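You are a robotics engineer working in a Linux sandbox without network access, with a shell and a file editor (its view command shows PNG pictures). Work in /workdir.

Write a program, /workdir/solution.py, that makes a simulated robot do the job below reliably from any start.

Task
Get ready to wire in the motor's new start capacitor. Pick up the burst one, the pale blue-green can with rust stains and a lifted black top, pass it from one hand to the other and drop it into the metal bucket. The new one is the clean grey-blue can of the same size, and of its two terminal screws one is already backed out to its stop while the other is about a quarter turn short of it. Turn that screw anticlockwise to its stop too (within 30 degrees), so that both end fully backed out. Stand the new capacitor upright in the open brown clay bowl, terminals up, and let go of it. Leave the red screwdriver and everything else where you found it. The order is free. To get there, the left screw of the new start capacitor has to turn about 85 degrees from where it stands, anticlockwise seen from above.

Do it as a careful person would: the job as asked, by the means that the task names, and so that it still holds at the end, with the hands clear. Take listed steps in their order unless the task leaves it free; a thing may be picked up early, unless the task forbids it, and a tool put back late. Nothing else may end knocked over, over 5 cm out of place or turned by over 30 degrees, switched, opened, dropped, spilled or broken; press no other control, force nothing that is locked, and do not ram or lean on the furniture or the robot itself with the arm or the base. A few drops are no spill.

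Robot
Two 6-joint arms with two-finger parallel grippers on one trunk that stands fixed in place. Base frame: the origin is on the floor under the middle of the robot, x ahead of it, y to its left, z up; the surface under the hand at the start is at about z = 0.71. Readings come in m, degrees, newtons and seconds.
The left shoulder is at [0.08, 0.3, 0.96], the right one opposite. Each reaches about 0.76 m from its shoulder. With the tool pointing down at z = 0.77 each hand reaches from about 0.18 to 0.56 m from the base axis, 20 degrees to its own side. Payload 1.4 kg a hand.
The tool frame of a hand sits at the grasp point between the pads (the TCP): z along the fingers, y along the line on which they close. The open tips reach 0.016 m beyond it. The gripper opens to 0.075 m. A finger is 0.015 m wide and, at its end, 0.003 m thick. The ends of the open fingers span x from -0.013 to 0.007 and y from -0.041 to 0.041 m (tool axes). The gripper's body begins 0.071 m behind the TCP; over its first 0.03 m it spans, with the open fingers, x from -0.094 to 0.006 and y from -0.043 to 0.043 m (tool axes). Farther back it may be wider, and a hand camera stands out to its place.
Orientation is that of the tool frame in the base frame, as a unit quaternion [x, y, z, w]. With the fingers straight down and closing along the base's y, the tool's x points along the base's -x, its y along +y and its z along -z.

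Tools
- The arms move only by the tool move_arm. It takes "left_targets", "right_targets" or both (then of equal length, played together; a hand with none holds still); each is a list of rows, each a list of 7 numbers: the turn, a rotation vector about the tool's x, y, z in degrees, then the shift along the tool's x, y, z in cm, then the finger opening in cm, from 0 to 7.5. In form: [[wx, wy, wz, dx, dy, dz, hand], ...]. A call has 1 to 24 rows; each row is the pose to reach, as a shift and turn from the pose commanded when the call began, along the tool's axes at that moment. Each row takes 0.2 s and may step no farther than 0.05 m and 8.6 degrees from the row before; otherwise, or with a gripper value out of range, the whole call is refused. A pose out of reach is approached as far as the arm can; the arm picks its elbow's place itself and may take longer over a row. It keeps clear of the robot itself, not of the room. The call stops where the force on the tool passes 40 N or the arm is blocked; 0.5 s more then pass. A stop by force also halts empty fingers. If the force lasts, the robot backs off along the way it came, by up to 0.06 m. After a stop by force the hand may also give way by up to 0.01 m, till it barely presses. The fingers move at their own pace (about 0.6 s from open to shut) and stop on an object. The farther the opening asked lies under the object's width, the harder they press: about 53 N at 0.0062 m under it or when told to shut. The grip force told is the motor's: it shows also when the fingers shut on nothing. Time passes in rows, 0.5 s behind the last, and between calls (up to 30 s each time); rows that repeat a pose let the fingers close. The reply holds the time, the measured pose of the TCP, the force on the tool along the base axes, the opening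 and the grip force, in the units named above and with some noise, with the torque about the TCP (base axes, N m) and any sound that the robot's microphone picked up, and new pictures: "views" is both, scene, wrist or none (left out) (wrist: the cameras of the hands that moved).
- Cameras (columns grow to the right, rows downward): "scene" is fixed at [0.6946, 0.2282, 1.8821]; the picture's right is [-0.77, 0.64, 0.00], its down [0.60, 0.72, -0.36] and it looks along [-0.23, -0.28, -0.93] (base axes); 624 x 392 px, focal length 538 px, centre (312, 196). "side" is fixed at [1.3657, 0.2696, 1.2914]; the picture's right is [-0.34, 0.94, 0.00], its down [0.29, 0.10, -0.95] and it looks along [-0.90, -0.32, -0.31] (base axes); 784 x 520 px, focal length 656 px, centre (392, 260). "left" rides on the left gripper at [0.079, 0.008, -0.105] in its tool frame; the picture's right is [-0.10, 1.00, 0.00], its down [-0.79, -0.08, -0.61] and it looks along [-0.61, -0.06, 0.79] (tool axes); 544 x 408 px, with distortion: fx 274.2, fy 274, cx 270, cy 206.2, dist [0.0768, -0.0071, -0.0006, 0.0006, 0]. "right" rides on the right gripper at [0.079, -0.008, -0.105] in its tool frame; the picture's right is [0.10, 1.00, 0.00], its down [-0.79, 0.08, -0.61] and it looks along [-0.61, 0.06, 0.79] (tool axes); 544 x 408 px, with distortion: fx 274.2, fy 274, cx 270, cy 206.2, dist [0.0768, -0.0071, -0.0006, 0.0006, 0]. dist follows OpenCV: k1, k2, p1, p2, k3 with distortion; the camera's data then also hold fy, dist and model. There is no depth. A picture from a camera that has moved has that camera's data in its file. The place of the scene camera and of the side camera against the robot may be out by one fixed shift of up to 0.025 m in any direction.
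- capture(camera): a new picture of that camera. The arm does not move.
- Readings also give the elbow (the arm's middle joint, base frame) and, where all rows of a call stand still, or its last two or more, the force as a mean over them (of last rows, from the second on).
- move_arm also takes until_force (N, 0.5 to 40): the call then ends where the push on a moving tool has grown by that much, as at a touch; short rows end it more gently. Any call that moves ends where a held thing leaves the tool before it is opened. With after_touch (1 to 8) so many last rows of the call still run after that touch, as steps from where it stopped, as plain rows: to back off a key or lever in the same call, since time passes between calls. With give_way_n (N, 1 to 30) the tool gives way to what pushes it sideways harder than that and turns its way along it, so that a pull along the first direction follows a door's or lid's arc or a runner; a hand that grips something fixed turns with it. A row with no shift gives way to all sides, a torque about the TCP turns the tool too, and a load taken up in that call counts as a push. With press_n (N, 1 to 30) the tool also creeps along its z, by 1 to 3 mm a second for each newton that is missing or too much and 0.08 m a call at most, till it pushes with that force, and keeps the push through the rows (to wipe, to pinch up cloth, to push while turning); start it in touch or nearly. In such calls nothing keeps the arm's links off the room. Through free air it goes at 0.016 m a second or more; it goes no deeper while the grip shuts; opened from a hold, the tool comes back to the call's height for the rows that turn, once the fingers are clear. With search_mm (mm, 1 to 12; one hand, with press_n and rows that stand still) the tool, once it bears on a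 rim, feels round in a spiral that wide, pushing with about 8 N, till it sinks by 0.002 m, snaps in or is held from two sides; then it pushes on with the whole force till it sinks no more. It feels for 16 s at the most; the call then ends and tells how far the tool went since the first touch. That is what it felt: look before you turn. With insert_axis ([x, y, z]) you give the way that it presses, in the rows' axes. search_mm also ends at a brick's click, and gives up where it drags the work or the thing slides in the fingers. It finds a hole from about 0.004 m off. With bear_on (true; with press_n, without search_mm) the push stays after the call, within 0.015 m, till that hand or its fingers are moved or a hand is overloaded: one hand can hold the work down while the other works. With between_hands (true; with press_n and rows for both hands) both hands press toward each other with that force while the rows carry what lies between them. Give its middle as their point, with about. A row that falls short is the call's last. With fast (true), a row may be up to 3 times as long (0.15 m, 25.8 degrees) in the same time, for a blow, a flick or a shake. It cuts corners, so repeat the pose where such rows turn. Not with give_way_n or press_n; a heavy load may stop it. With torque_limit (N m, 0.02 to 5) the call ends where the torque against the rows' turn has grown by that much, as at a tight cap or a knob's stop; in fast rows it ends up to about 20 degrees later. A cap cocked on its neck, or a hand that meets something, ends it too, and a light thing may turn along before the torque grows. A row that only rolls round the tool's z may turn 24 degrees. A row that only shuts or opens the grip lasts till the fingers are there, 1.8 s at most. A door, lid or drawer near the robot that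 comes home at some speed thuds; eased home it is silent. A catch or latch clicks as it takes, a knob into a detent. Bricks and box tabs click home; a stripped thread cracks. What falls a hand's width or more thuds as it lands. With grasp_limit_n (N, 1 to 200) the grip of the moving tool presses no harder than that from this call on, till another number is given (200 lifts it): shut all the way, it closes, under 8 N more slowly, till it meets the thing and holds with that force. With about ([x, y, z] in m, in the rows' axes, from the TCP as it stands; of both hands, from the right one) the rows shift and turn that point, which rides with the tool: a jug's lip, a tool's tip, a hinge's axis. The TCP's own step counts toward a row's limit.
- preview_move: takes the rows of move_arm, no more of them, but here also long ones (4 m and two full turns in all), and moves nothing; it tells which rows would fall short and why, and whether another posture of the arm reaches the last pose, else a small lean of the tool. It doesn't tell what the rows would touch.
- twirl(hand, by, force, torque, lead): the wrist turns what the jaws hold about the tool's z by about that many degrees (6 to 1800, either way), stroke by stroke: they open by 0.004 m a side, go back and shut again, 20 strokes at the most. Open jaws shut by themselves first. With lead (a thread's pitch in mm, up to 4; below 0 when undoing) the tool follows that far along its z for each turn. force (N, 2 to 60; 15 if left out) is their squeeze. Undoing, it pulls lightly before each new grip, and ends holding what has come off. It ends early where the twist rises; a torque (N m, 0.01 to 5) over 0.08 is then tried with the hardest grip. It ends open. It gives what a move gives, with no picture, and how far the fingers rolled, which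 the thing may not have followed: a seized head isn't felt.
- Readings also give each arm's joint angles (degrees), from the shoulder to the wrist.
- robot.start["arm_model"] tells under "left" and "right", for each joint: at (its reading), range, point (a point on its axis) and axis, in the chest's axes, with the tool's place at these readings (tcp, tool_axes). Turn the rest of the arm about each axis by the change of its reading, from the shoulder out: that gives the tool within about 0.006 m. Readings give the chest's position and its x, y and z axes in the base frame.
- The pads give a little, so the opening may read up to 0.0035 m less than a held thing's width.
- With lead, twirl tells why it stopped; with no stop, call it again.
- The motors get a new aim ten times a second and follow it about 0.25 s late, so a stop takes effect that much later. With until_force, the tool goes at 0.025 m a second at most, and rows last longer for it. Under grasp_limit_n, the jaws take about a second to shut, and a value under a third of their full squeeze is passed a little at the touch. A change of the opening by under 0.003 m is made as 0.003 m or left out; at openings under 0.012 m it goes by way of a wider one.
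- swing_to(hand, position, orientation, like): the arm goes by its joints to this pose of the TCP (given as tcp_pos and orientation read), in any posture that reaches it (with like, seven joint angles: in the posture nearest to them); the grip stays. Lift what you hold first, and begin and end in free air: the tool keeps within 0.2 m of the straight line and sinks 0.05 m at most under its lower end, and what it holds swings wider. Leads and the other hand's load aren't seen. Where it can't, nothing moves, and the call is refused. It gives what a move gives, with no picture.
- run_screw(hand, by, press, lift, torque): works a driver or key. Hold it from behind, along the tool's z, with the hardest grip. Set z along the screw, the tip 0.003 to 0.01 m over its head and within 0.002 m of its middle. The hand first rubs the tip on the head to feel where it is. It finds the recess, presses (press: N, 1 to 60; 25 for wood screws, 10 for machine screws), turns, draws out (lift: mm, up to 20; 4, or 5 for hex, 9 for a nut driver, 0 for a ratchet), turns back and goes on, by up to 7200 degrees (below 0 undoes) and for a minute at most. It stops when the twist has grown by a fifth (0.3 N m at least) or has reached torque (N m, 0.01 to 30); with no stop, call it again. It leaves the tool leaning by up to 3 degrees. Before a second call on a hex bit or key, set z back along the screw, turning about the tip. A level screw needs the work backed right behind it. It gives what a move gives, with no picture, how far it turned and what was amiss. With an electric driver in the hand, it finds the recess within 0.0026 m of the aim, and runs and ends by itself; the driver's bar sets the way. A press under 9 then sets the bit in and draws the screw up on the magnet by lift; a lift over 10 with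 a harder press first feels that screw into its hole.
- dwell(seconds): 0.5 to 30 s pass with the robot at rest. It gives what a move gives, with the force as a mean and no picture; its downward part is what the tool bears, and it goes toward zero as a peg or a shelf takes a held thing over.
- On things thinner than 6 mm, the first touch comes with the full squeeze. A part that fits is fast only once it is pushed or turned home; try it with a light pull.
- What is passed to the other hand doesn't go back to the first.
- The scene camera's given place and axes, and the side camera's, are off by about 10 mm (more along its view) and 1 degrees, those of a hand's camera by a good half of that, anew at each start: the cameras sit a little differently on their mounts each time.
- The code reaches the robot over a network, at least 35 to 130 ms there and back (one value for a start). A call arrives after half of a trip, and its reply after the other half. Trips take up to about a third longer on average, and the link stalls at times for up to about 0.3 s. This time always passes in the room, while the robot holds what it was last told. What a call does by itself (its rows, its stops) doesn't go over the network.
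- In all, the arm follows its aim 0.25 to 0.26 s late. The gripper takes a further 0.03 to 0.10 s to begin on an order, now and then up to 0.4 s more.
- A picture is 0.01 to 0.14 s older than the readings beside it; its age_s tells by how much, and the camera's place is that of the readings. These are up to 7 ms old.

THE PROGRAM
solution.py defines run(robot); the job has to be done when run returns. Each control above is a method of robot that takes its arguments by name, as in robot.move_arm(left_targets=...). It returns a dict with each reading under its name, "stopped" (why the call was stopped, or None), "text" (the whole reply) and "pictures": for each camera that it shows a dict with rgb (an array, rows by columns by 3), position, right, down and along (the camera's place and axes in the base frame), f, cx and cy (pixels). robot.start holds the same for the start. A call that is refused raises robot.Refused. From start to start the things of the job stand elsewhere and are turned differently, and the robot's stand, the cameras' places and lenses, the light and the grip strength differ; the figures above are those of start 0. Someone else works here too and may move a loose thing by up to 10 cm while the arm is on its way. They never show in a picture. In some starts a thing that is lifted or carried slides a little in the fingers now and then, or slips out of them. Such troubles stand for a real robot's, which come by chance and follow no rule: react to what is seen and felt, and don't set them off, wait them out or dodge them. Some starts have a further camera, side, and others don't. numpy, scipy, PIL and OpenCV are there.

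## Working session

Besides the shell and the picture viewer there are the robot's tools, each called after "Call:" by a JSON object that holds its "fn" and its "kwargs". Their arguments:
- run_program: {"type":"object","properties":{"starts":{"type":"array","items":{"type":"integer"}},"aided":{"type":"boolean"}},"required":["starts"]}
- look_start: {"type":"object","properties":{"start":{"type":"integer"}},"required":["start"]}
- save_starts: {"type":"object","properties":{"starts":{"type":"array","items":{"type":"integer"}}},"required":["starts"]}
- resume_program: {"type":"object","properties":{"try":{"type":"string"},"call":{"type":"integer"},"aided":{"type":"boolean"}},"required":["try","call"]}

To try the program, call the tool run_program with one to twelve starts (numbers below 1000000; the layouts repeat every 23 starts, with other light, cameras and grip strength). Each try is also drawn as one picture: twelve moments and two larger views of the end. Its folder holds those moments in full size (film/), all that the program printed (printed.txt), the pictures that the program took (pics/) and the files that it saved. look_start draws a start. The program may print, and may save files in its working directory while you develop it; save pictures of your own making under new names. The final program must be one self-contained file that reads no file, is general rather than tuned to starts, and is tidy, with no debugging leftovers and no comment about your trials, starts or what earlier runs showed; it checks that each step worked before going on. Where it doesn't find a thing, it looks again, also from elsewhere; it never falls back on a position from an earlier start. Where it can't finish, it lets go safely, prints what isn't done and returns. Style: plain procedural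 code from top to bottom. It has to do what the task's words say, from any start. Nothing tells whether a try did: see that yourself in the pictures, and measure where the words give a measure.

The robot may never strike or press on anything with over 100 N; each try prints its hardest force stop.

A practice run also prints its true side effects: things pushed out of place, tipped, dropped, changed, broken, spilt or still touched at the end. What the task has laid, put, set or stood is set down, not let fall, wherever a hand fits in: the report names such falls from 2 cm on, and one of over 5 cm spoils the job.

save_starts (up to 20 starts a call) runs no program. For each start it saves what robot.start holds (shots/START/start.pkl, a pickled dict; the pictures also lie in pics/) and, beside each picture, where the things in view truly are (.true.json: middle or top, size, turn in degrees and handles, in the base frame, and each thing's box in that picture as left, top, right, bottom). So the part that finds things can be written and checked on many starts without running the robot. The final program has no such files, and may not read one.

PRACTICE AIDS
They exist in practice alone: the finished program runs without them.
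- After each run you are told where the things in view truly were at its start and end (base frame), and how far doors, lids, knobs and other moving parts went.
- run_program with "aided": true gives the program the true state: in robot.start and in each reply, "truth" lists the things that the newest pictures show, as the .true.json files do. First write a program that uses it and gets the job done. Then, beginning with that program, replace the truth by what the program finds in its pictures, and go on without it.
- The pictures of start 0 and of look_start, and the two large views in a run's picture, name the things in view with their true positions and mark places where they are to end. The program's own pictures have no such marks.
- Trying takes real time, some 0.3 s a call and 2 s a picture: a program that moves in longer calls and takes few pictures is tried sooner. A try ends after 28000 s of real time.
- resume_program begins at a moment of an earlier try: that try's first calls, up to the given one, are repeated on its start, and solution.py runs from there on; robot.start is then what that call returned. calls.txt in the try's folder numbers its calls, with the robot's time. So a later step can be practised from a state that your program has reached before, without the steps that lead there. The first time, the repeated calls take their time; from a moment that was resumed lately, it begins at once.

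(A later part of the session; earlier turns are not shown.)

View /workdir/dev/m1.png

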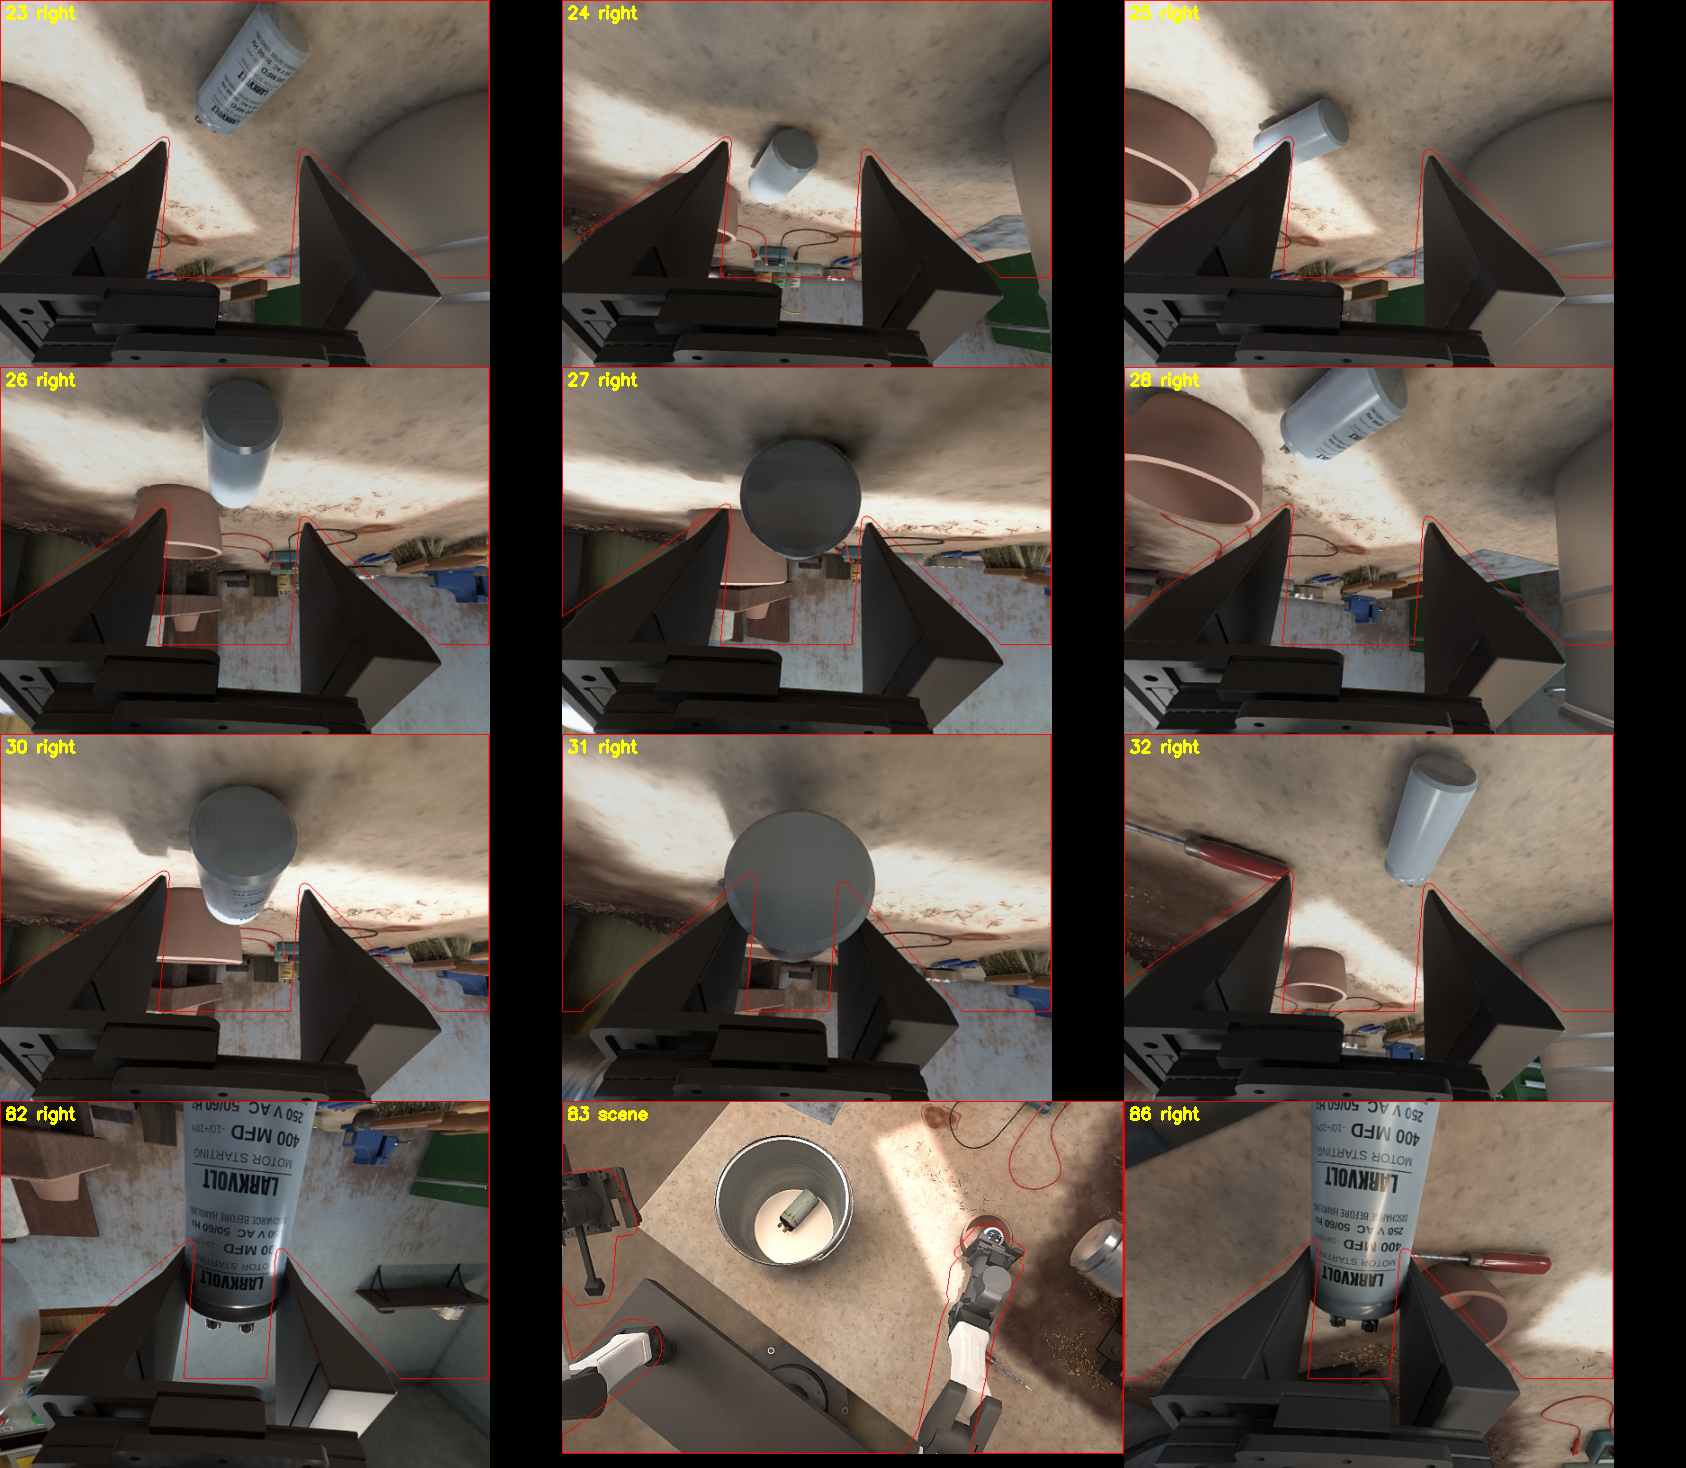

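```bash
cd /workdir; for n in 796 924 1342; do sed -n "$((n-22)),$((n))p" runs/014_start4/printed.txt | grep -v "stops so far: 1, the hardest at 40 N$" | cut -c1-200; echo ......; done; grep "held right" runs/014_start4/printed.txt | cut -c1-100; grep "set_grip<close_on" runs/014_start*/printed.txt | cut -c1-170
```

```text
  350 t591.9 r travel<pick_up p [ 0.37  -0.191  0.831] err [-1. -1.  5.] [ 0.1 -0.5 -0.1] F [-3.9, -0.7, 0.6] o 0.0749 q [ 19.  21. 115.  34.  90.   3.]
  view 93 right (call 351)
    outline new [ 0.3859 -0.1838  0.735 ] [ 0.3869 -0.184   0.7309] 0.9833
    label 0.9448 77 0.0515
    identify new 0.3639 0.0035 True
  352 t594.1 r reach<pick_up p [ 0.38  -0.188  0.782] err [-2. -1.  6.] [ 0.3 -0.4 -0.2] F [-4.1, -1.3, 0.8] o 0.0749 q [ 19.  31. 112.  29.  90.   3.]
  353 t595.3 r reach<pick_up p [ 0.382 -0.186  0.776] err [-1. -1.  6.] [ 0.5 -0.4 -0.3] F [-2.6, -1.0, 1.9] o 0.0749 q [ 19.  32. 112.  29.  90.   3.]
  view 94 right (call 354)
    outline new [ 0.387  -0.1839  0.7294] [ 0.3896 -0.1839  0.7314] 0.975
    label 0.9473 74 0.0581
    identify new 0.4127 0.0012 True
  355 t597.3 r reach<pick_up p [ 0.39  -0.184  0.74 ] err [ 1. -0.  7.] [ 0.2 -0.6 -0.1] F [-3.2, -0.5, 1.9] o 0.0749 q [ 19.  39. 111.  22.  90.   3.]
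  356 t598.5 r reach<pick_up p [ 0.388 -0.184  0.732] err [ 0. -0.  6.] [ 0.4 -0.3 -0.1] F [-2.8, -1.9, 1.4] o 0.0749 q [ 19.  40. 111.  22.  90.   3.]
  357 t600.5 r set_grip<close_on p [ 0.389 -0.184  0.732] err [1. 0. 6.] [ 0.1 -0.4 -0. ] F [-2.8, -1.8, 1.4] o 0.0494 q [ 19.  40. 110.  22.  89.   3.]
  TEXT stops so far: 1, the hardest at 40 N | stopped in row 5 (right hand): the held thing left the tool; the commanded pose is now the measured one
  358 t602.5 r rise<pick_up p [ 0.388 -0.185  0.787] err [0. 0. 0.] [0. 0. 0.] F [0.1, -0.6, 0.2] o 0.0 q [ 19.  33. 108.  33.  89.   3.]
stand_new_can: stopped in row 5 (right hand): the held thing left the tool; the commanded pose is now the measured one
......
  402 t672.4 r travel<pick_up p [ 0.364 -0.196  0.826] err [-1.  0.  0.] [ 0.1 -0.1 -0.7] F [-3.6, -1.3, 0.2] o 0.0749 q [ 18.  20. 116.  33.  90.   3.]
  view 105 right (call 403)
    outline new [ 0.3807 -0.1899  0.735 ] [ 0.3816 -0.191   0.7306] 1.0
    label 0.9605 77 0.0537
    identify new 0.3787 -0.0008 True
  404 t674.7 r reach<pick_up p [ 0.374 -0.193  0.778] err [-3.  0.  2.] [ 0.3  0.2 -0.7] F [-2.2, -0.8, 1.8] o 0.0749 q [ 18.  31. 114.  28.  90.   3.]
  405 t675.9 r reach<pick_up p [ 0.377 -0.194  0.776] err [-2. -1.  1.] [ 0.3  0.3 -0.5] F [-3.7, -0.5, 1.3] o 0.0749 q [ 18.  31. 114.  28.  89.   3.]
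  view 106 right (call 406)
    outline new [ 0.3817 -0.191   0.7293] [ 0.3843 -0.1908  0.7316] 0.975
    label 0.9415 73 0.0553
    identify new 0.4136 -0.0016 True
  407 t678.2 r reach<pick_up p [ 0.382 -0.191  0.735] err [-2. -0.  2.] [-0.   0.2  0. ] F [-3.6, -1.5, 2.3] o 0.0749 q [ 18.  39. 113.  21.  89.   3.]
  408 t679.4 r reach<pick_up p [ 0.384 -0.191  0.733] err [-2. -0.  2.] [-0.   0.4  0.2] F [-2.9, -0.7, 1.7] o 0.0749 q [ 18.  39. 113.  21.  89.   3.]
  409 t681.6 r set_grip<close_on p [ 0.386 -0.19   0.733] err [-0.  0.  2.] [ 0.1 -0.   0.2] F [0.0, -0.1, 0.8] o 0.0494 q [ 18.  39. 113.  21.  90.   3.]
  TEXT stops so far: 1, the hardest at 40 N | stopped in row 4 (right hand): the held thing left the tool; the commanded pose is now the measured one
  410 t683.5 r rise<pick_up p [ 0.384 -0.191  0.785] err [0. 0. 0.] [0. 0. 0.] F [-0.1, 0.3, -0.7] o 0.0 q [ 18.  32. 110.  31.  90.   3.]
stand_new_can: stopped in row 4 (right hand): the held thing left the tool; the commanded pose is now the measured one
......
  573 t932.4 r travel<pick_up p [ 0.365 -0.196  0.828] err [-2. -2.  2.] [ 0.5 -0.8 -0.5] F [-4.9, -0.2, -0.2] o 0.0749 q [ 18.  19. 117.  33.  90.   3.]
  view 143 right (call 574)
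    outline new [ 0.3817 -0.1883  0.735 ] [ 0.3833 -0.189   0.7309] 1.0
    label 0.9421 77 0.0643
    identify new 0.3725 0.0035 True
  575 t934.6 r reach<pick_up p [ 0.376 -0.194  0.779] err [-1. -3.  3.] [ 0.4 -0.4 -0.4] F [-3.2, 0.0, 0.8] o 0.0749 q [ 18.  30. 114.  28.  90.   3.]
  576 t935.8 r reach<pick_up p [ 0.379 -0.192  0.776] err [-0. -3.  2.] [ 0.7 -0.8 -0.3] F [-3.7, -1.4, 1.1] o 0.0749 q [ 18.  32. 113.  28.  90.   3.]
  view 144 right (call 577)
    outline new [ 0.3834 -0.189   0.7294] [ 0.3855 -0.1881  0.7316] 0.975
    label 0.9515 74 0.0626
    identify new 0.4104 0.0008 True
  578 t938.1 r reach<pick_up p [ 0.386 -0.19   0.736] err [ 1. -1.  3.] [ 0.4 -0.8  0. ] F [-5.4, -1.5, 3.0] o 0.0749 q [ 18.  38. 113.  20.  90.   3.]
  579 t939.3 r reach<pick_up p [ 0.384 -0.189  0.732] err [-0. -2.  2.] [ 0.3 -1.   0.1] F [-3.4, -0.1, 1.3] o 0.0749 q [ 18.  39. 113.  21.  89.   4.]
  580 t941.3 r set_grip<close_on p [ 0.385 -0.189  0.733] err [ 1. -2.  2.] [ 0.5 -0.7  0.1] F [-0.7, -0.4, 1.5] o 0.0494 q [ 18.  40. 112.  21.  89.   4.]
  TEXT stops so far: 1, the hardest at 40 N | stopped in row 4 (right hand): the held thing left the tool; the commanded pose is now the measured one
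  581 t943.1 r rise<pick_up p [ 0.383 -0.189  0.783] err [0. 0. 0.] [0. 0. 0.] F [-1.4, -0.3, -0.1] o 0.0 q [ 18.  32. 110.  31.  89.   3.]
stand_new_can: stopped in row 4 (right hand): the held thing left the tool; the commanded pose is now the measured one
......
    held right 0.9423 [ 0.0247  0.0006 -0.0044] [-0.9866 -0.0078  0.1632] [ 0.0265  0.     -0.0045] 
    held right 0.9231 [ 0.0247  0.0007 -0.0045] [-0.9873 -0.0071  0.1585] [ 0.0247  0.0006 -0.0044] 
    held right 0.7245 [-0.0026  0.0004  0.0033] [-0.7625  0.0022  0.647 ] [-0.     -0.      0.0016] 
    held right 0.9747 [-0.0042  0.0003  0.0078] [ 0.987  -0.0001 -0.1605] [-0.0025  0.      0.0065] 
    held right 0.9744 [0.0003 0.0004 0.008 ] [-0.9871  0.0017  0.16  ] [-0.0004  0.      0.0074] [-0
    held right 1.0 [-0.0029  0.0003  0.0095] [ 0.9856  0.0029 -0.1691] [-0.0008  0.      0.0082] [ 0
    held right 0.8861 [-0.0001  0.0002  0.0078] [-0.9876 -0.0098  0.1566] [ 0.0016 -0.      0.0064] 
    held right 0.9 [-0.0024  0.0003  0.0082] [ 0.9839  0.0022 -0.1785] [-0.0007 -0.      0.0075] [ 0
    held right 0.9125 [0.0011 0.0004 0.0072] [-0.984  -0.0008  0.1782] [ 0.0016 -0.      0.0071] [-0
    held right 0.9821 [ 0.0292 -0.0001  0.0108] [-0.98    0.0077 -0.1987] [0.0311 0.     0.0109] [-0
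    held right 1.0 [ 0.0292 -0.0001  0.0108] [-0.9801  0.0077 -0.1984] [ 0.0292 -0.0001  0.0108] [-0
    held right 0.875 [ 0.0292 -0.0001  0.0109] [-0.9796  0.0072 -0.201 ] [ 0.0292 -0.0001  0.0108] [
    held right 0.931 [0.0308 0.0005 0.013 ] [-0.9747 -0.0081 -0.2234] [ 0.0292 -0.0001  0.0109] [-0.
    held right 1.0 [0.0305 0.0008 0.0158] [-0.9702 -0.0136 -0.242 ] [0.0308 0.0005 0.013 ] [-0.9747 
    held right 0.9474 [0.0305 0.0008 0.0158] [-0.9707 -0.0135 -0.2401] [0.0305 0.0008 0.0158] [-0.97
    held right 0.9474 [0.0305 0.0008 0.0158] [-0.9709 -0.0135 -0.239 ] [0.0305 0.0008 0.0158] [-0.97
    held right 1.0 [-0.0024  0.0003  0.012 ] [-0.9851 -0.0065  0.1717] [-0.0012 -0.      0.0067] [-0
    held right 0.987 [0.0007 0.0003 0.0045] [-0.9833 -0.0037  0.1819] [ 0.0034 -0.      0.0036] [-0.
    held right 0.9375 [-0.0027  0.0003  0.0079] [-0.9856 -0.004   0.1691] [-0.0009  0.      0.0072] 
    held right 0.9241 [-0.0032  0.0003  0.007 ] [-0.9856 -0.0034  0.1693] [-0.001   0.      0.0071] 
    held right 1.0 [-0.0025  0.0002  0.0021] [-0.9847 -0.0013  0.1741] [-0.0001  0.      0.0016] [-0
    held right 0.973 [-0.0017  0.0002  0.0025] [-0.9786 -0.004   0.2055] [0.0011 0.     0.002 ] [-0.
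    held right 1.0 [-0.0016  0.0002  0.0026] [-0.9852  0.0021  0.1711] [0.0009 0.     0.0023] [-0.98
    held right 0.9867 [-0.0026  0.0002  0.0019] [-0.9826  0.0027  0.1857] [-0.0002  0.      0.0015] 
    held right 1.0 [-0.002   0.0002  0.0024] [-0.9846  0.0046  0.1749] [0.0008 0.     0.0018] [-0.98
    held right 0.9867 [-0.0007  0.0002  0.0028] [-0.9844  0.0036  0.1757] [0.002  0.     0.0029] [-0
runs/014_start1/printed.txt:  39 t61.6 r set_grip<close_on p [ 0.528 -0.189  0.736] err [2. 3. 5.] [-0.2 -0.7 -0.3] F [0.8, 0.2, 0.3] o 0.0494 q [13. 62. 67. 41. 92. 12.]
runs/014_start1/printed.txt:  57 t87.0 l set_grip<close_on p [ 0.382 -0.193  0.811] err [-2. -1.  4.] [-0.2 -0.3 -0.2] F [-3.0, 3.9, 2.2] o 0.049 q [ 66.  54. 102. -40. 1
runs/014_start1/printed.txt:  80 t127.2 r set_grip<close_on p [ 0.52  -0.048  0.736] err [-0.  3.  5.] [-0.  -0.2 -0.1] F [4.0, 2.7, 1.6] o 0.0494 q [28. 75. 40. 56. 94. 
runs/014_start1/printed.txt:  133 t202.9 r set_grip<close_on p [ 0.412 -0.184  0.736] err [2. 0. 6.] [-0.2 -1.4 -0.2] F [1.1, 0.6, 1.2] o 0.0494 q [19. 60. 75. 57. 91. -5
runs/014_start1/printed.txt:  173 t260.3 r set_grip<close_on p [ 0.394 -0.192  0.74 ] err [ 0. -2.  7.] [ 0.2 -0.1  0.2] F [-1.3, -1.1, 0.1] o 0.0493 q [ 10.  39. 114.  1
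runs/014_start1/printed.txt:  193 t289.4 r set_grip<close_on p [ 0.385 -0.192  0.733] err [2. 3. 3.] [-0.1 -0.8 -0.1] F [-0.3, -0.5, 1.0] o 0.0493 q [ 18.  38. 116.  17. 
runs/014_start1/printed.txt:  213 t318.3 r set_grip<close_on p [ 0.385 -0.191  0.735] err [1. 3. 2.] [ 0.2 -0.  -0.2] F [-1.6, -0.2, 1.8] o 0.0494 q [ 20.  37. 116.  17. 
runs/014_start1/printed.txt:  231 t344.4 r set_grip<close_on p [ 0.387 -0.187  0.736] err [-2. -1.  1.] [-0.3  0.3 -0.4] F [-0.9, 0.3, 1.8] o 0.0494 q [ 19.  37. 115.  17
runs/014_start1/printed.txt:  249 t370.6 r set_grip<close_on p [ 0.386 -0.19   0.734] err [1. 1. 3.] [-0.1  0.1  0.1] F [-2.6, -0.4, 1.3] o 0.0494 q [ 18.  37. 116.  16. 
runs/014_start1/printed.txt:  267 t396.6 r set_grip<close_on p [ 0.386 -0.19   0.735] err [-2. -1.  2.] [0.5 0.4 0.1] F [-1.3, -0.3, 0.5] o 0.0494 q [ 18.  37. 116.  17. 
runs/014_start1/printed.txt:  285 t423.1 r set_grip<close_on p [ 0.385 -0.192  0.734] err [-1. -0.  1.] [ 0.5 -0.4 -0.2] F [-2.4, -1.4, 2.2] o 0.0494 q [ 18.  37. 116.  1
runs/014_start1/printed.txt:  309 t458.9 r set_grip<close_on p [ 0.385 -0.192  0.734] err [-1. -1.  1.] [ 0.5 -0.4 -0. ] F [-2.4, -0.4, 1.9] o 0.0493 q [ 18.  37. 116.  1
runs/014_start1/printed.txt:  327 t484.5 r set_grip<close_on p [ 0.387 -0.189  0.734] err [-1. -0.  2.] [ 0.6 -0.  -0. ] F [1.1, 1.2, 1.5] o 0.0494 q [ 18.  37. 116.  17.
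runs/014_start1/printed.txt:  345 t510.6 r set_grip<close_on p [ 0.386 -0.191  0.735] err [-1. -0.  3.] [ 0.4 -0.  -0.5] F [-2.7, 0.4, 1.7] o 0.0494 q [ 18.  37. 116.  16
runs/014_start1/printed.txt:  365 t539.7 r set_grip<close_on p [ 0.384 -0.191  0.735] err [-2.  1.  2.] [ 0.4  0.4 -0.4] F [-2.4, 0.0, 1.7] o 0.0494 q [ 18.  37. 116.  17
runs/014_start1/printed.txt:  383 t565.3 r set_grip<close_on p [ 0.388 -0.19   0.736] err [-2.  1.  2.] [ 0.4 -0.1 -0.3] F [-2.4, -0.5, 1.9] o 0.0494 q [ 19.  37. 115.  1
runs/014_start1/printed.txt:  401 t591.9 r set_grip<close_on p [ 0.383 -0.191  0.735] err [-1.  1.  2.] [-0.  -0.2  0.2] F [-1.4, 0.0, 2.3] o 0.0494 q [ 18.  37. 117.  16
runs/014_start1/printed.txt:  419 t617.9 r set_grip<close_on p [ 0.39  -0.189  0.734] err [-2.  0.  1.] [ 0.3 -0.2 -0.2] F [-2.7, -0.4, 1.4] o 0.0494 q [ 18.  38. 115.  1
runs/014_start1/printed.txt:  444 t654.7 r set_grip<close_on p [ 0.381 -0.193  0.734] err [8. 5. 7.] [-0.  -1.7 -0.2] F [-1.9, 0.4, 2.8] o 0.0494 q [ 18.  36. 117.  16.  
runs/014_start1/printed.txt:  464 t683.0 r set_grip<close_on p [ 0.388 -0.19   0.735] err [2. 2. 4.] [ 0.4 -0.8 -0.5] F [-0.1, 0.0, 1.3] o 0.0494 q [ 18.  38. 115.  17.  
runs/014_start1/printed.txt:  482 t708.7 r set_grip<close_on p [ 0.384 -0.191  0.734] err [ 0. -0.  2.] [ 0.1 -0.3 -0.5] F [-3.9, 0.3, 2.3] o 0.0494 q [ 18.  37. 116.  16
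runs/014_start1/printed.txt:  502 t737.8 r set_grip<close_on p [ 0.387 -0.19   0.733] err [-1.  2.  1.] [ 0.3 -0.6  0. ] F [-0.3, 0.3, 0.9] o 0.0493 q [ 18.  38. 115.  17
runs/014_start1/printed.txt:  520 t763.9 r set_grip<close_on p [ 0.384 -0.189  0.736] err [-1. -1.  1.] [ 0.  -0.2  0.2] F [-2.1, 0.0, 1.3] o 0.0494 q [ 19.  37. 116.  17
runs/014_start1/printed.txt:  539 t790.4 r set_grip<close_on p [ 0.38  -0.189  0.735] err [ 6. -1.  5.] [-0.1 -1.1  0.1] F [-0.2, -0.7, 0.0] o 0.0494 q [ 18.  36. 117.  1
runs/014_start1/printed.txt:  557 t817.2 r set_grip<close_on p [ 0.391 -0.19   0.735] err [-2.  2.  2.] [ 0.5  0.2 -0.1] F [-2.6, 0.2, 2.5] o 0.0494 q [ 18.  38. 114.  17
runs/014_start1/printed.txt:  581 t852.9 r set_grip<close_on p [ 0.388 -0.19   0.735] err [-2.  0.  2.] [ 0.5  0.2 -0.2] F [-3.8, -0.5, 2.1] o 0.0494 q [ 18.  37. 115.  1
runs/014_start1/printed.txt:  599 t878.6 r set_grip<close_on p [ 0.383 -0.19   0.734] err [-3.  0.  2.] [ 0.1  0.3 -0.2] F [-3.3, -1.2, 1.7] o 0.0494 q [ 18.  37. 116.  1
runs/014_start1/printed.txt:  618 t906.0 r set_grip<close_on p [ 0.383 -0.19   0.734] err [-2. -1.  1.] [0.5 0.4 0.2] F [-2.3, 0.2, 0.3] o 0.0494 q [ 18.  37. 116.  17.  
runs/014_start1/printed.txt:  638 t934.2 r set_grip<close_on p [ 0.387 -0.19   0.733] err [-0.  0.  3.] [ 0.4 -0.3 -0.2] F [-0.3, 1.3, 0.7] o 0.0493 q [ 18.  38. 115.  17
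runs/014_start1/printed.txt:  656 t960.8 r set_grip<close_on p [ 0.387 -0.192  0.736] err [-1.  2.  2.] [ 0.3 -0.3  0. ] F [0.2, -0.1, 1.4] o 0.0494 q [ 17.  37. 116.  16
runs/014_start1/printed.txt:  674 t987.0 r set_grip<close_on p [ 0.386 -0.19   0.734] err [-1.  1.  1.] [ 0.  -0.3  0. ] F [-5.4, -1.1, 2.6] o 0.0494 q [ 18.  37. 116.  1
runs/014_start1/printed.txt:  692 t1012.8 r set_grip<close_on p [ 0.386 -0.191  0.735] err [1. 1. 2.] [ 0.4 -0.5 -0.2] F [-0.7, 0.8, 1.3] o 0.0494 q [ 18.  37. 116.  16. 
runs/014_start1/printed.txt:  716 t1048.4 r set_grip<close_on p [ 0.387 -0.191  0.733] err [-1.  1.  2.] [ 0.2 -0.1 -0.3] F [-3.8, -0.1, 1.1] o 0.0493 q [ 18.  38. 116.  
runs/014_start1/printed.txt:  734 t1074.3 r set_grip<close_on p [ 0.386 -0.188  0.735] err [1. 1. 3.] [-0. -0.  0.] F [1.4, 1.0, 1.0] o 0.0494 q [ 19.  37. 116.  17.  92.
runs/014_start1/printed.txt:  754 t1102.7 r set_grip<close_on p [ 0.389 -0.19   0.735] err [0. 0. 2.] [ 0.7 -0.1 -0. ] F [0.2, 0.5, 1.6] o 0.0494 q [ 17.  38. 115.  17.  
runs/014_start1/printed.txt:  772 t1128.9 r set_grip<close_on p [ 0.384 -0.192  0.734] err [-2.  2.  3.] [ 0.2 -0.4  0.1] F [-0.4, -0.5, 0.5] o 0.0493 q [ 18.  37. 116.  
runs/014_start1/printed.txt:  790 t1154.3 r set_grip<close_on p [ 0.379 -0.192  0.736] err [5. 2. 7.] [ 0.2 -1.2 -0.2] F [-0.9, -1.6, 0.4] o 0.0494 q [ 17.  36. 118.  15.
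runs/014_start1/printed.txt:  808 t1180.9 r set_grip<close_on p [ 0.39  -0.19   0.736] err [-0. -2.  2.] [ 0.4 -0.1  0.3] F [-1.6, -1.1, 1.8] o 0.0494 q [ 16.  38. 115.  
runs/014_start1/printed.txt:  826 t1207.1 r set_grip<close_on p [ 0.387 -0.189  0.735] err [-0.  1.  2.] [ 0.2 -0.1  0. ] F [-3.2, -0.7, 2.2] o 0.0494 q [ 18.  37. 116.  
runs/014_start1/printed.txt:  851 t1243.5 r set_grip<close_on p [ 0.385 -0.192  0.734] err [-2.  1.  3.] [ 0.   0.2 -0. ] F [-0.1, -0.4, 1.6] o 0.0494 q [ 18.  37. 116.  
runs/014_start1/printed.txt:  871 t1271.6 r set_grip<close_on p [ 0.387 -0.189  0.735] err [2. 1. 3.] [ 0.2 -0.4 -0. ] F [-1.8, 0.5, 0.9] o 0.0494 q [ 18.  37. 115.  17. 
runs/014_start1/printed.txt:  889 t1297.9 r set_grip<close_on p [ 0.384 -0.192  0.734] err [-3. -1.  2.] [0.5 0.4 0.1] F [-2.8, 0.6, 0.6] o 0.0494 q [ 18.  37. 116.  17. 
runs/014_start1/printed.txt:  907 t1324.1 r set_grip<close_on p [ 0.386 -0.192  0.734] err [-0.  2.  3.] [ 0.2 -0.4 -0.5] F [-0.7, 0.5, 1.0] o 0.0494 q [ 18.  37. 116.  1
runs/014_start1/printed.txt:  925 t1350.1 r set_grip<close_on p [ 0.383 -0.19   0.734] err [-2.  2.  2.] [0.5 0.3 0.1] F [-1.8, 0.8, 1.3] o 0.0494 q [ 18.  37. 116.  17. 
runs/014_start1/printed.txt:  943 t1376.5 r set_grip<close_on p [ 0.384 -0.19   0.735] err [-1. -0.  2.] [ 0.4  0.5 -0.4] F [-2.4, -0.7, 2.2] o 0.0494 q [ 18.  37. 116.  
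runs/014_start1/printed.txt:  961 t1402.4 r set_grip<close_on p [ 0.385 -0.191  0.735] err [-1.  1.  2.] [ 0.1  0.3 -0.1] F [-2.5, -0.1, 0.9] o 0.0494 q [ 18.  37. 116.  
runs/014_start4/printed.txt:  44 t73.5 r set_grip<close_on p [ 0.526 -0.144  0.732] err [-0.  0.  1.] [ 0.1 -0.1  0. ] F [-1.6, -0.1, 0.3] o 0.0491 q [18. 70. 51. 53. 92.
runs/014_start4/printed.txt:  60 t99.0 l set_grip<close_on p [ 0.377 -0.199  0.812] err [-2. -1.  4.] [-0.6 -0.6 -0.5] F [-1.7, 4.1, 2.0] o 0.0486 q [ 68.  56.  99. -38. 
runs/014_start4/printed.txt:  107 t190.7 r set_grip<close_on p [ 0.603 -0.05   0.729] err [ 8.  7. 21.] [-2.  -0.8  1.1] F [-2.9, -1.4, 1.9] o 0.0494 q [ 30.  75.  47.  3
runs/014_start4/printed.txt:  129 t232.1 r set_grip<close_on p [ 0.367 -0.144  0.74 ] err [1. 2. 3.] [ 0.2 -0.6  0.2] F [-2.4, -0.9, 2.2] o 0.0489 q [ 34.  45. 102.  34. 
runs/014_start4/printed.txt:  150 t272.3 r set_grip<close_on p [ 0.378 -0.11   0.743] err [-3.  2.  3.] [ 0.1  0.1 -0.8] F [-2.3, 0.2, 1.8] o 0.0491 q [ 32.  56.  79.  59
runs/014_start4/printed.txt:  166 t304.1 r set_grip<close_on p [ 0.35  -0.158  0.743] err [2. 1. 2.] [ 1.  -0.1  0.1] F [-0.5, -1.7, 0.4] o 0.0489 q [  32.   46.  100.   
runs/014_start4/printed.txt:  184 t335.1 r set_grip<close_on p [ 0.386 -0.197  0.74 ] err [1. 1. 3.] [ 0.3 -0.7  0.3] F [-3.6, -0.5, 1.7] o 0.0491 q [ 26.  42. 107.  28. 
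runs/014_start4/printed.txt:  206 t375.9 r set_grip<close_on p [ 0.385 -0.104  0.743] err [-2.  2.  4.] [-0.1  0.  -0.6] F [-2.7, 0.4, 0.9] o 0.0491 q [ 32.  57.  77.  60
runs/014_start4/printed.txt:  224 t405.8 r set_grip<close_on p [ 0.384 -0.188  0.739] err [2. 4. 3.] [-1.3 -0.8  0.5] F [-1.6, 0.1, 1.2] o 0.0491 q [ 28.  42. 108.  27. 1
runs/014_start4/printed.txt:  247 t448.2 r set_grip<close_on p [ 0.384 -0.097  0.734] err [ 0. -4.  3.] [ 0.8 -0.4 -0.6] F [-1.0, -2.0, 2.1] o 0.0491 q [ 25.  36. 124.  -
runs/014_start4/printed.txt:  301 t524.9 r set_grip<close_on p [ 0.408 -0.184  0.742] err [ 2.  2. -0.] [-0.1 -0.5  0.3] F [-2.2, -0.3, -0.3] o 0.0494 q [19. 61. 72. 62. 
runs/014_start4/printed.txt:  357 t600.5 r set_grip<close_on p [ 0.389 -0.184  0.732] err [1. 0. 6.] [ 0.1 -0.4 -0. ] F [-2.8, -1.8, 1.4] o 0.0494 q [ 19.  40. 110.  22. 
runs/014_start4/printed.txt:  374 t628.7 r set_grip<close_on p [ 0.384 -0.178  0.738] err [1. 1. 2.] [-0.  -0.5  0.3] F [0.2, 0.3, 2.0] o 0.0489 q [ 29.  43. 107.  28. 11
runs/014_start4/printed.txt:  391 t655.0 r set_grip<close_on p [ 0.388 -0.19   0.735] err [3. 2. 2.] [-0.8 -0.9 -0.2] F [-1.9, -1.0, 1.2] o 0.0491 q [ 15.  39. 112.  21. 
runs/014_start4/printed.txt:  409 t681.6 r set_grip<close_on p [ 0.386 -0.19   0.733] err [-0.  0.  2.] [ 0.1 -0.   0.2] F [0.0, -0.1, 0.8] o 0.0494 q [ 18.  39. 113.  21
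runs/014_start4/printed.txt:  427 t710.5 r set_grip<close_on p [ 0.381 -0.209  0.739] err [ 2. -0.  2.] [-0.2 -0.3 -0.5] F [-1.4, 0.8, 1.3] o 0.0491 q [  6.  40. 113.  23
runs/014_start4/printed.txt:  445 t739.3 r set_grip<close_on p [ 0.383 -0.195  0.738] err [-1. -1.  3.] [-0.1 -0.1 -0.1] F [-2.1, -0.1, 1.8] o 0.0494 q [  8.  40. 113.  2
runs/014_start4/printed.txt:  464 t769.2 r set_grip<close_on p [ 0.383 -0.187  0.732] err [ 2. -5.  1.] [ 1.5 -0.6 -0.1] F [-2.8, -1.1, 0.5] o 0.0491 q [ 19.  39. 113.  2
runs/014_start4/printed.txt:  481 t794.0 r set_grip<close_on p [ 0.386 -0.191  0.733] err [ 1. -2.  2.] [ 0.4 -0.6 -0.2] F [-0.6, -1.2, 1.4] o 0.0494 q [ 16.  40. 112.  2
runs/014_start4/printed.txt:  499 t820.4 r set_grip<close_on p [ 0.385 -0.192  0.733] err [ 3. -1.  3.] [ 0.5 -1.1  0.2] F [-2.0, -0.7, 0.9] o 0.0494 q [ 18.  39. 112.  2
runs/014_start4/printed.txt:  520 t850.9 r set_grip<close_on p [ 0.385 -0.19   0.732] err [2. 1. 1.] [ 0.5 -0.9 -0.2] F [0.6, 0.1, 1.0] o 0.0494 q [ 18.  40. 112.  21.  8
runs/014_start4/printed.txt:  538 t877.2 r set_grip<close_on p [ 0.378 -0.192  0.732] err [4. 1. 5.] [-0.1 -1.4  0.2] F [-2.5, -0.6, 1.8] o 0.0494 q [ 18.  38. 115.  20. 
runs/014_start4/printed.txt:  562 t914.6 r set_grip<close_on p [ 0.386 -0.19   0.733] err [-0. -0.  2.] [ 0.9 -0.   0.1] F [-2.4, -0.6, 1.0] o 0.0494 q [ 18.  39. 112.  2
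runs/014_start4/printed.txt:  580 t941.3 r set_grip<close_on p [ 0.385 -0.189  0.733] err [ 1. -2.  2.] [ 0.5 -0.7  0.1] F [-0.7, -0.4, 1.5] o 0.0494 q [ 18.  40. 112.  2
```

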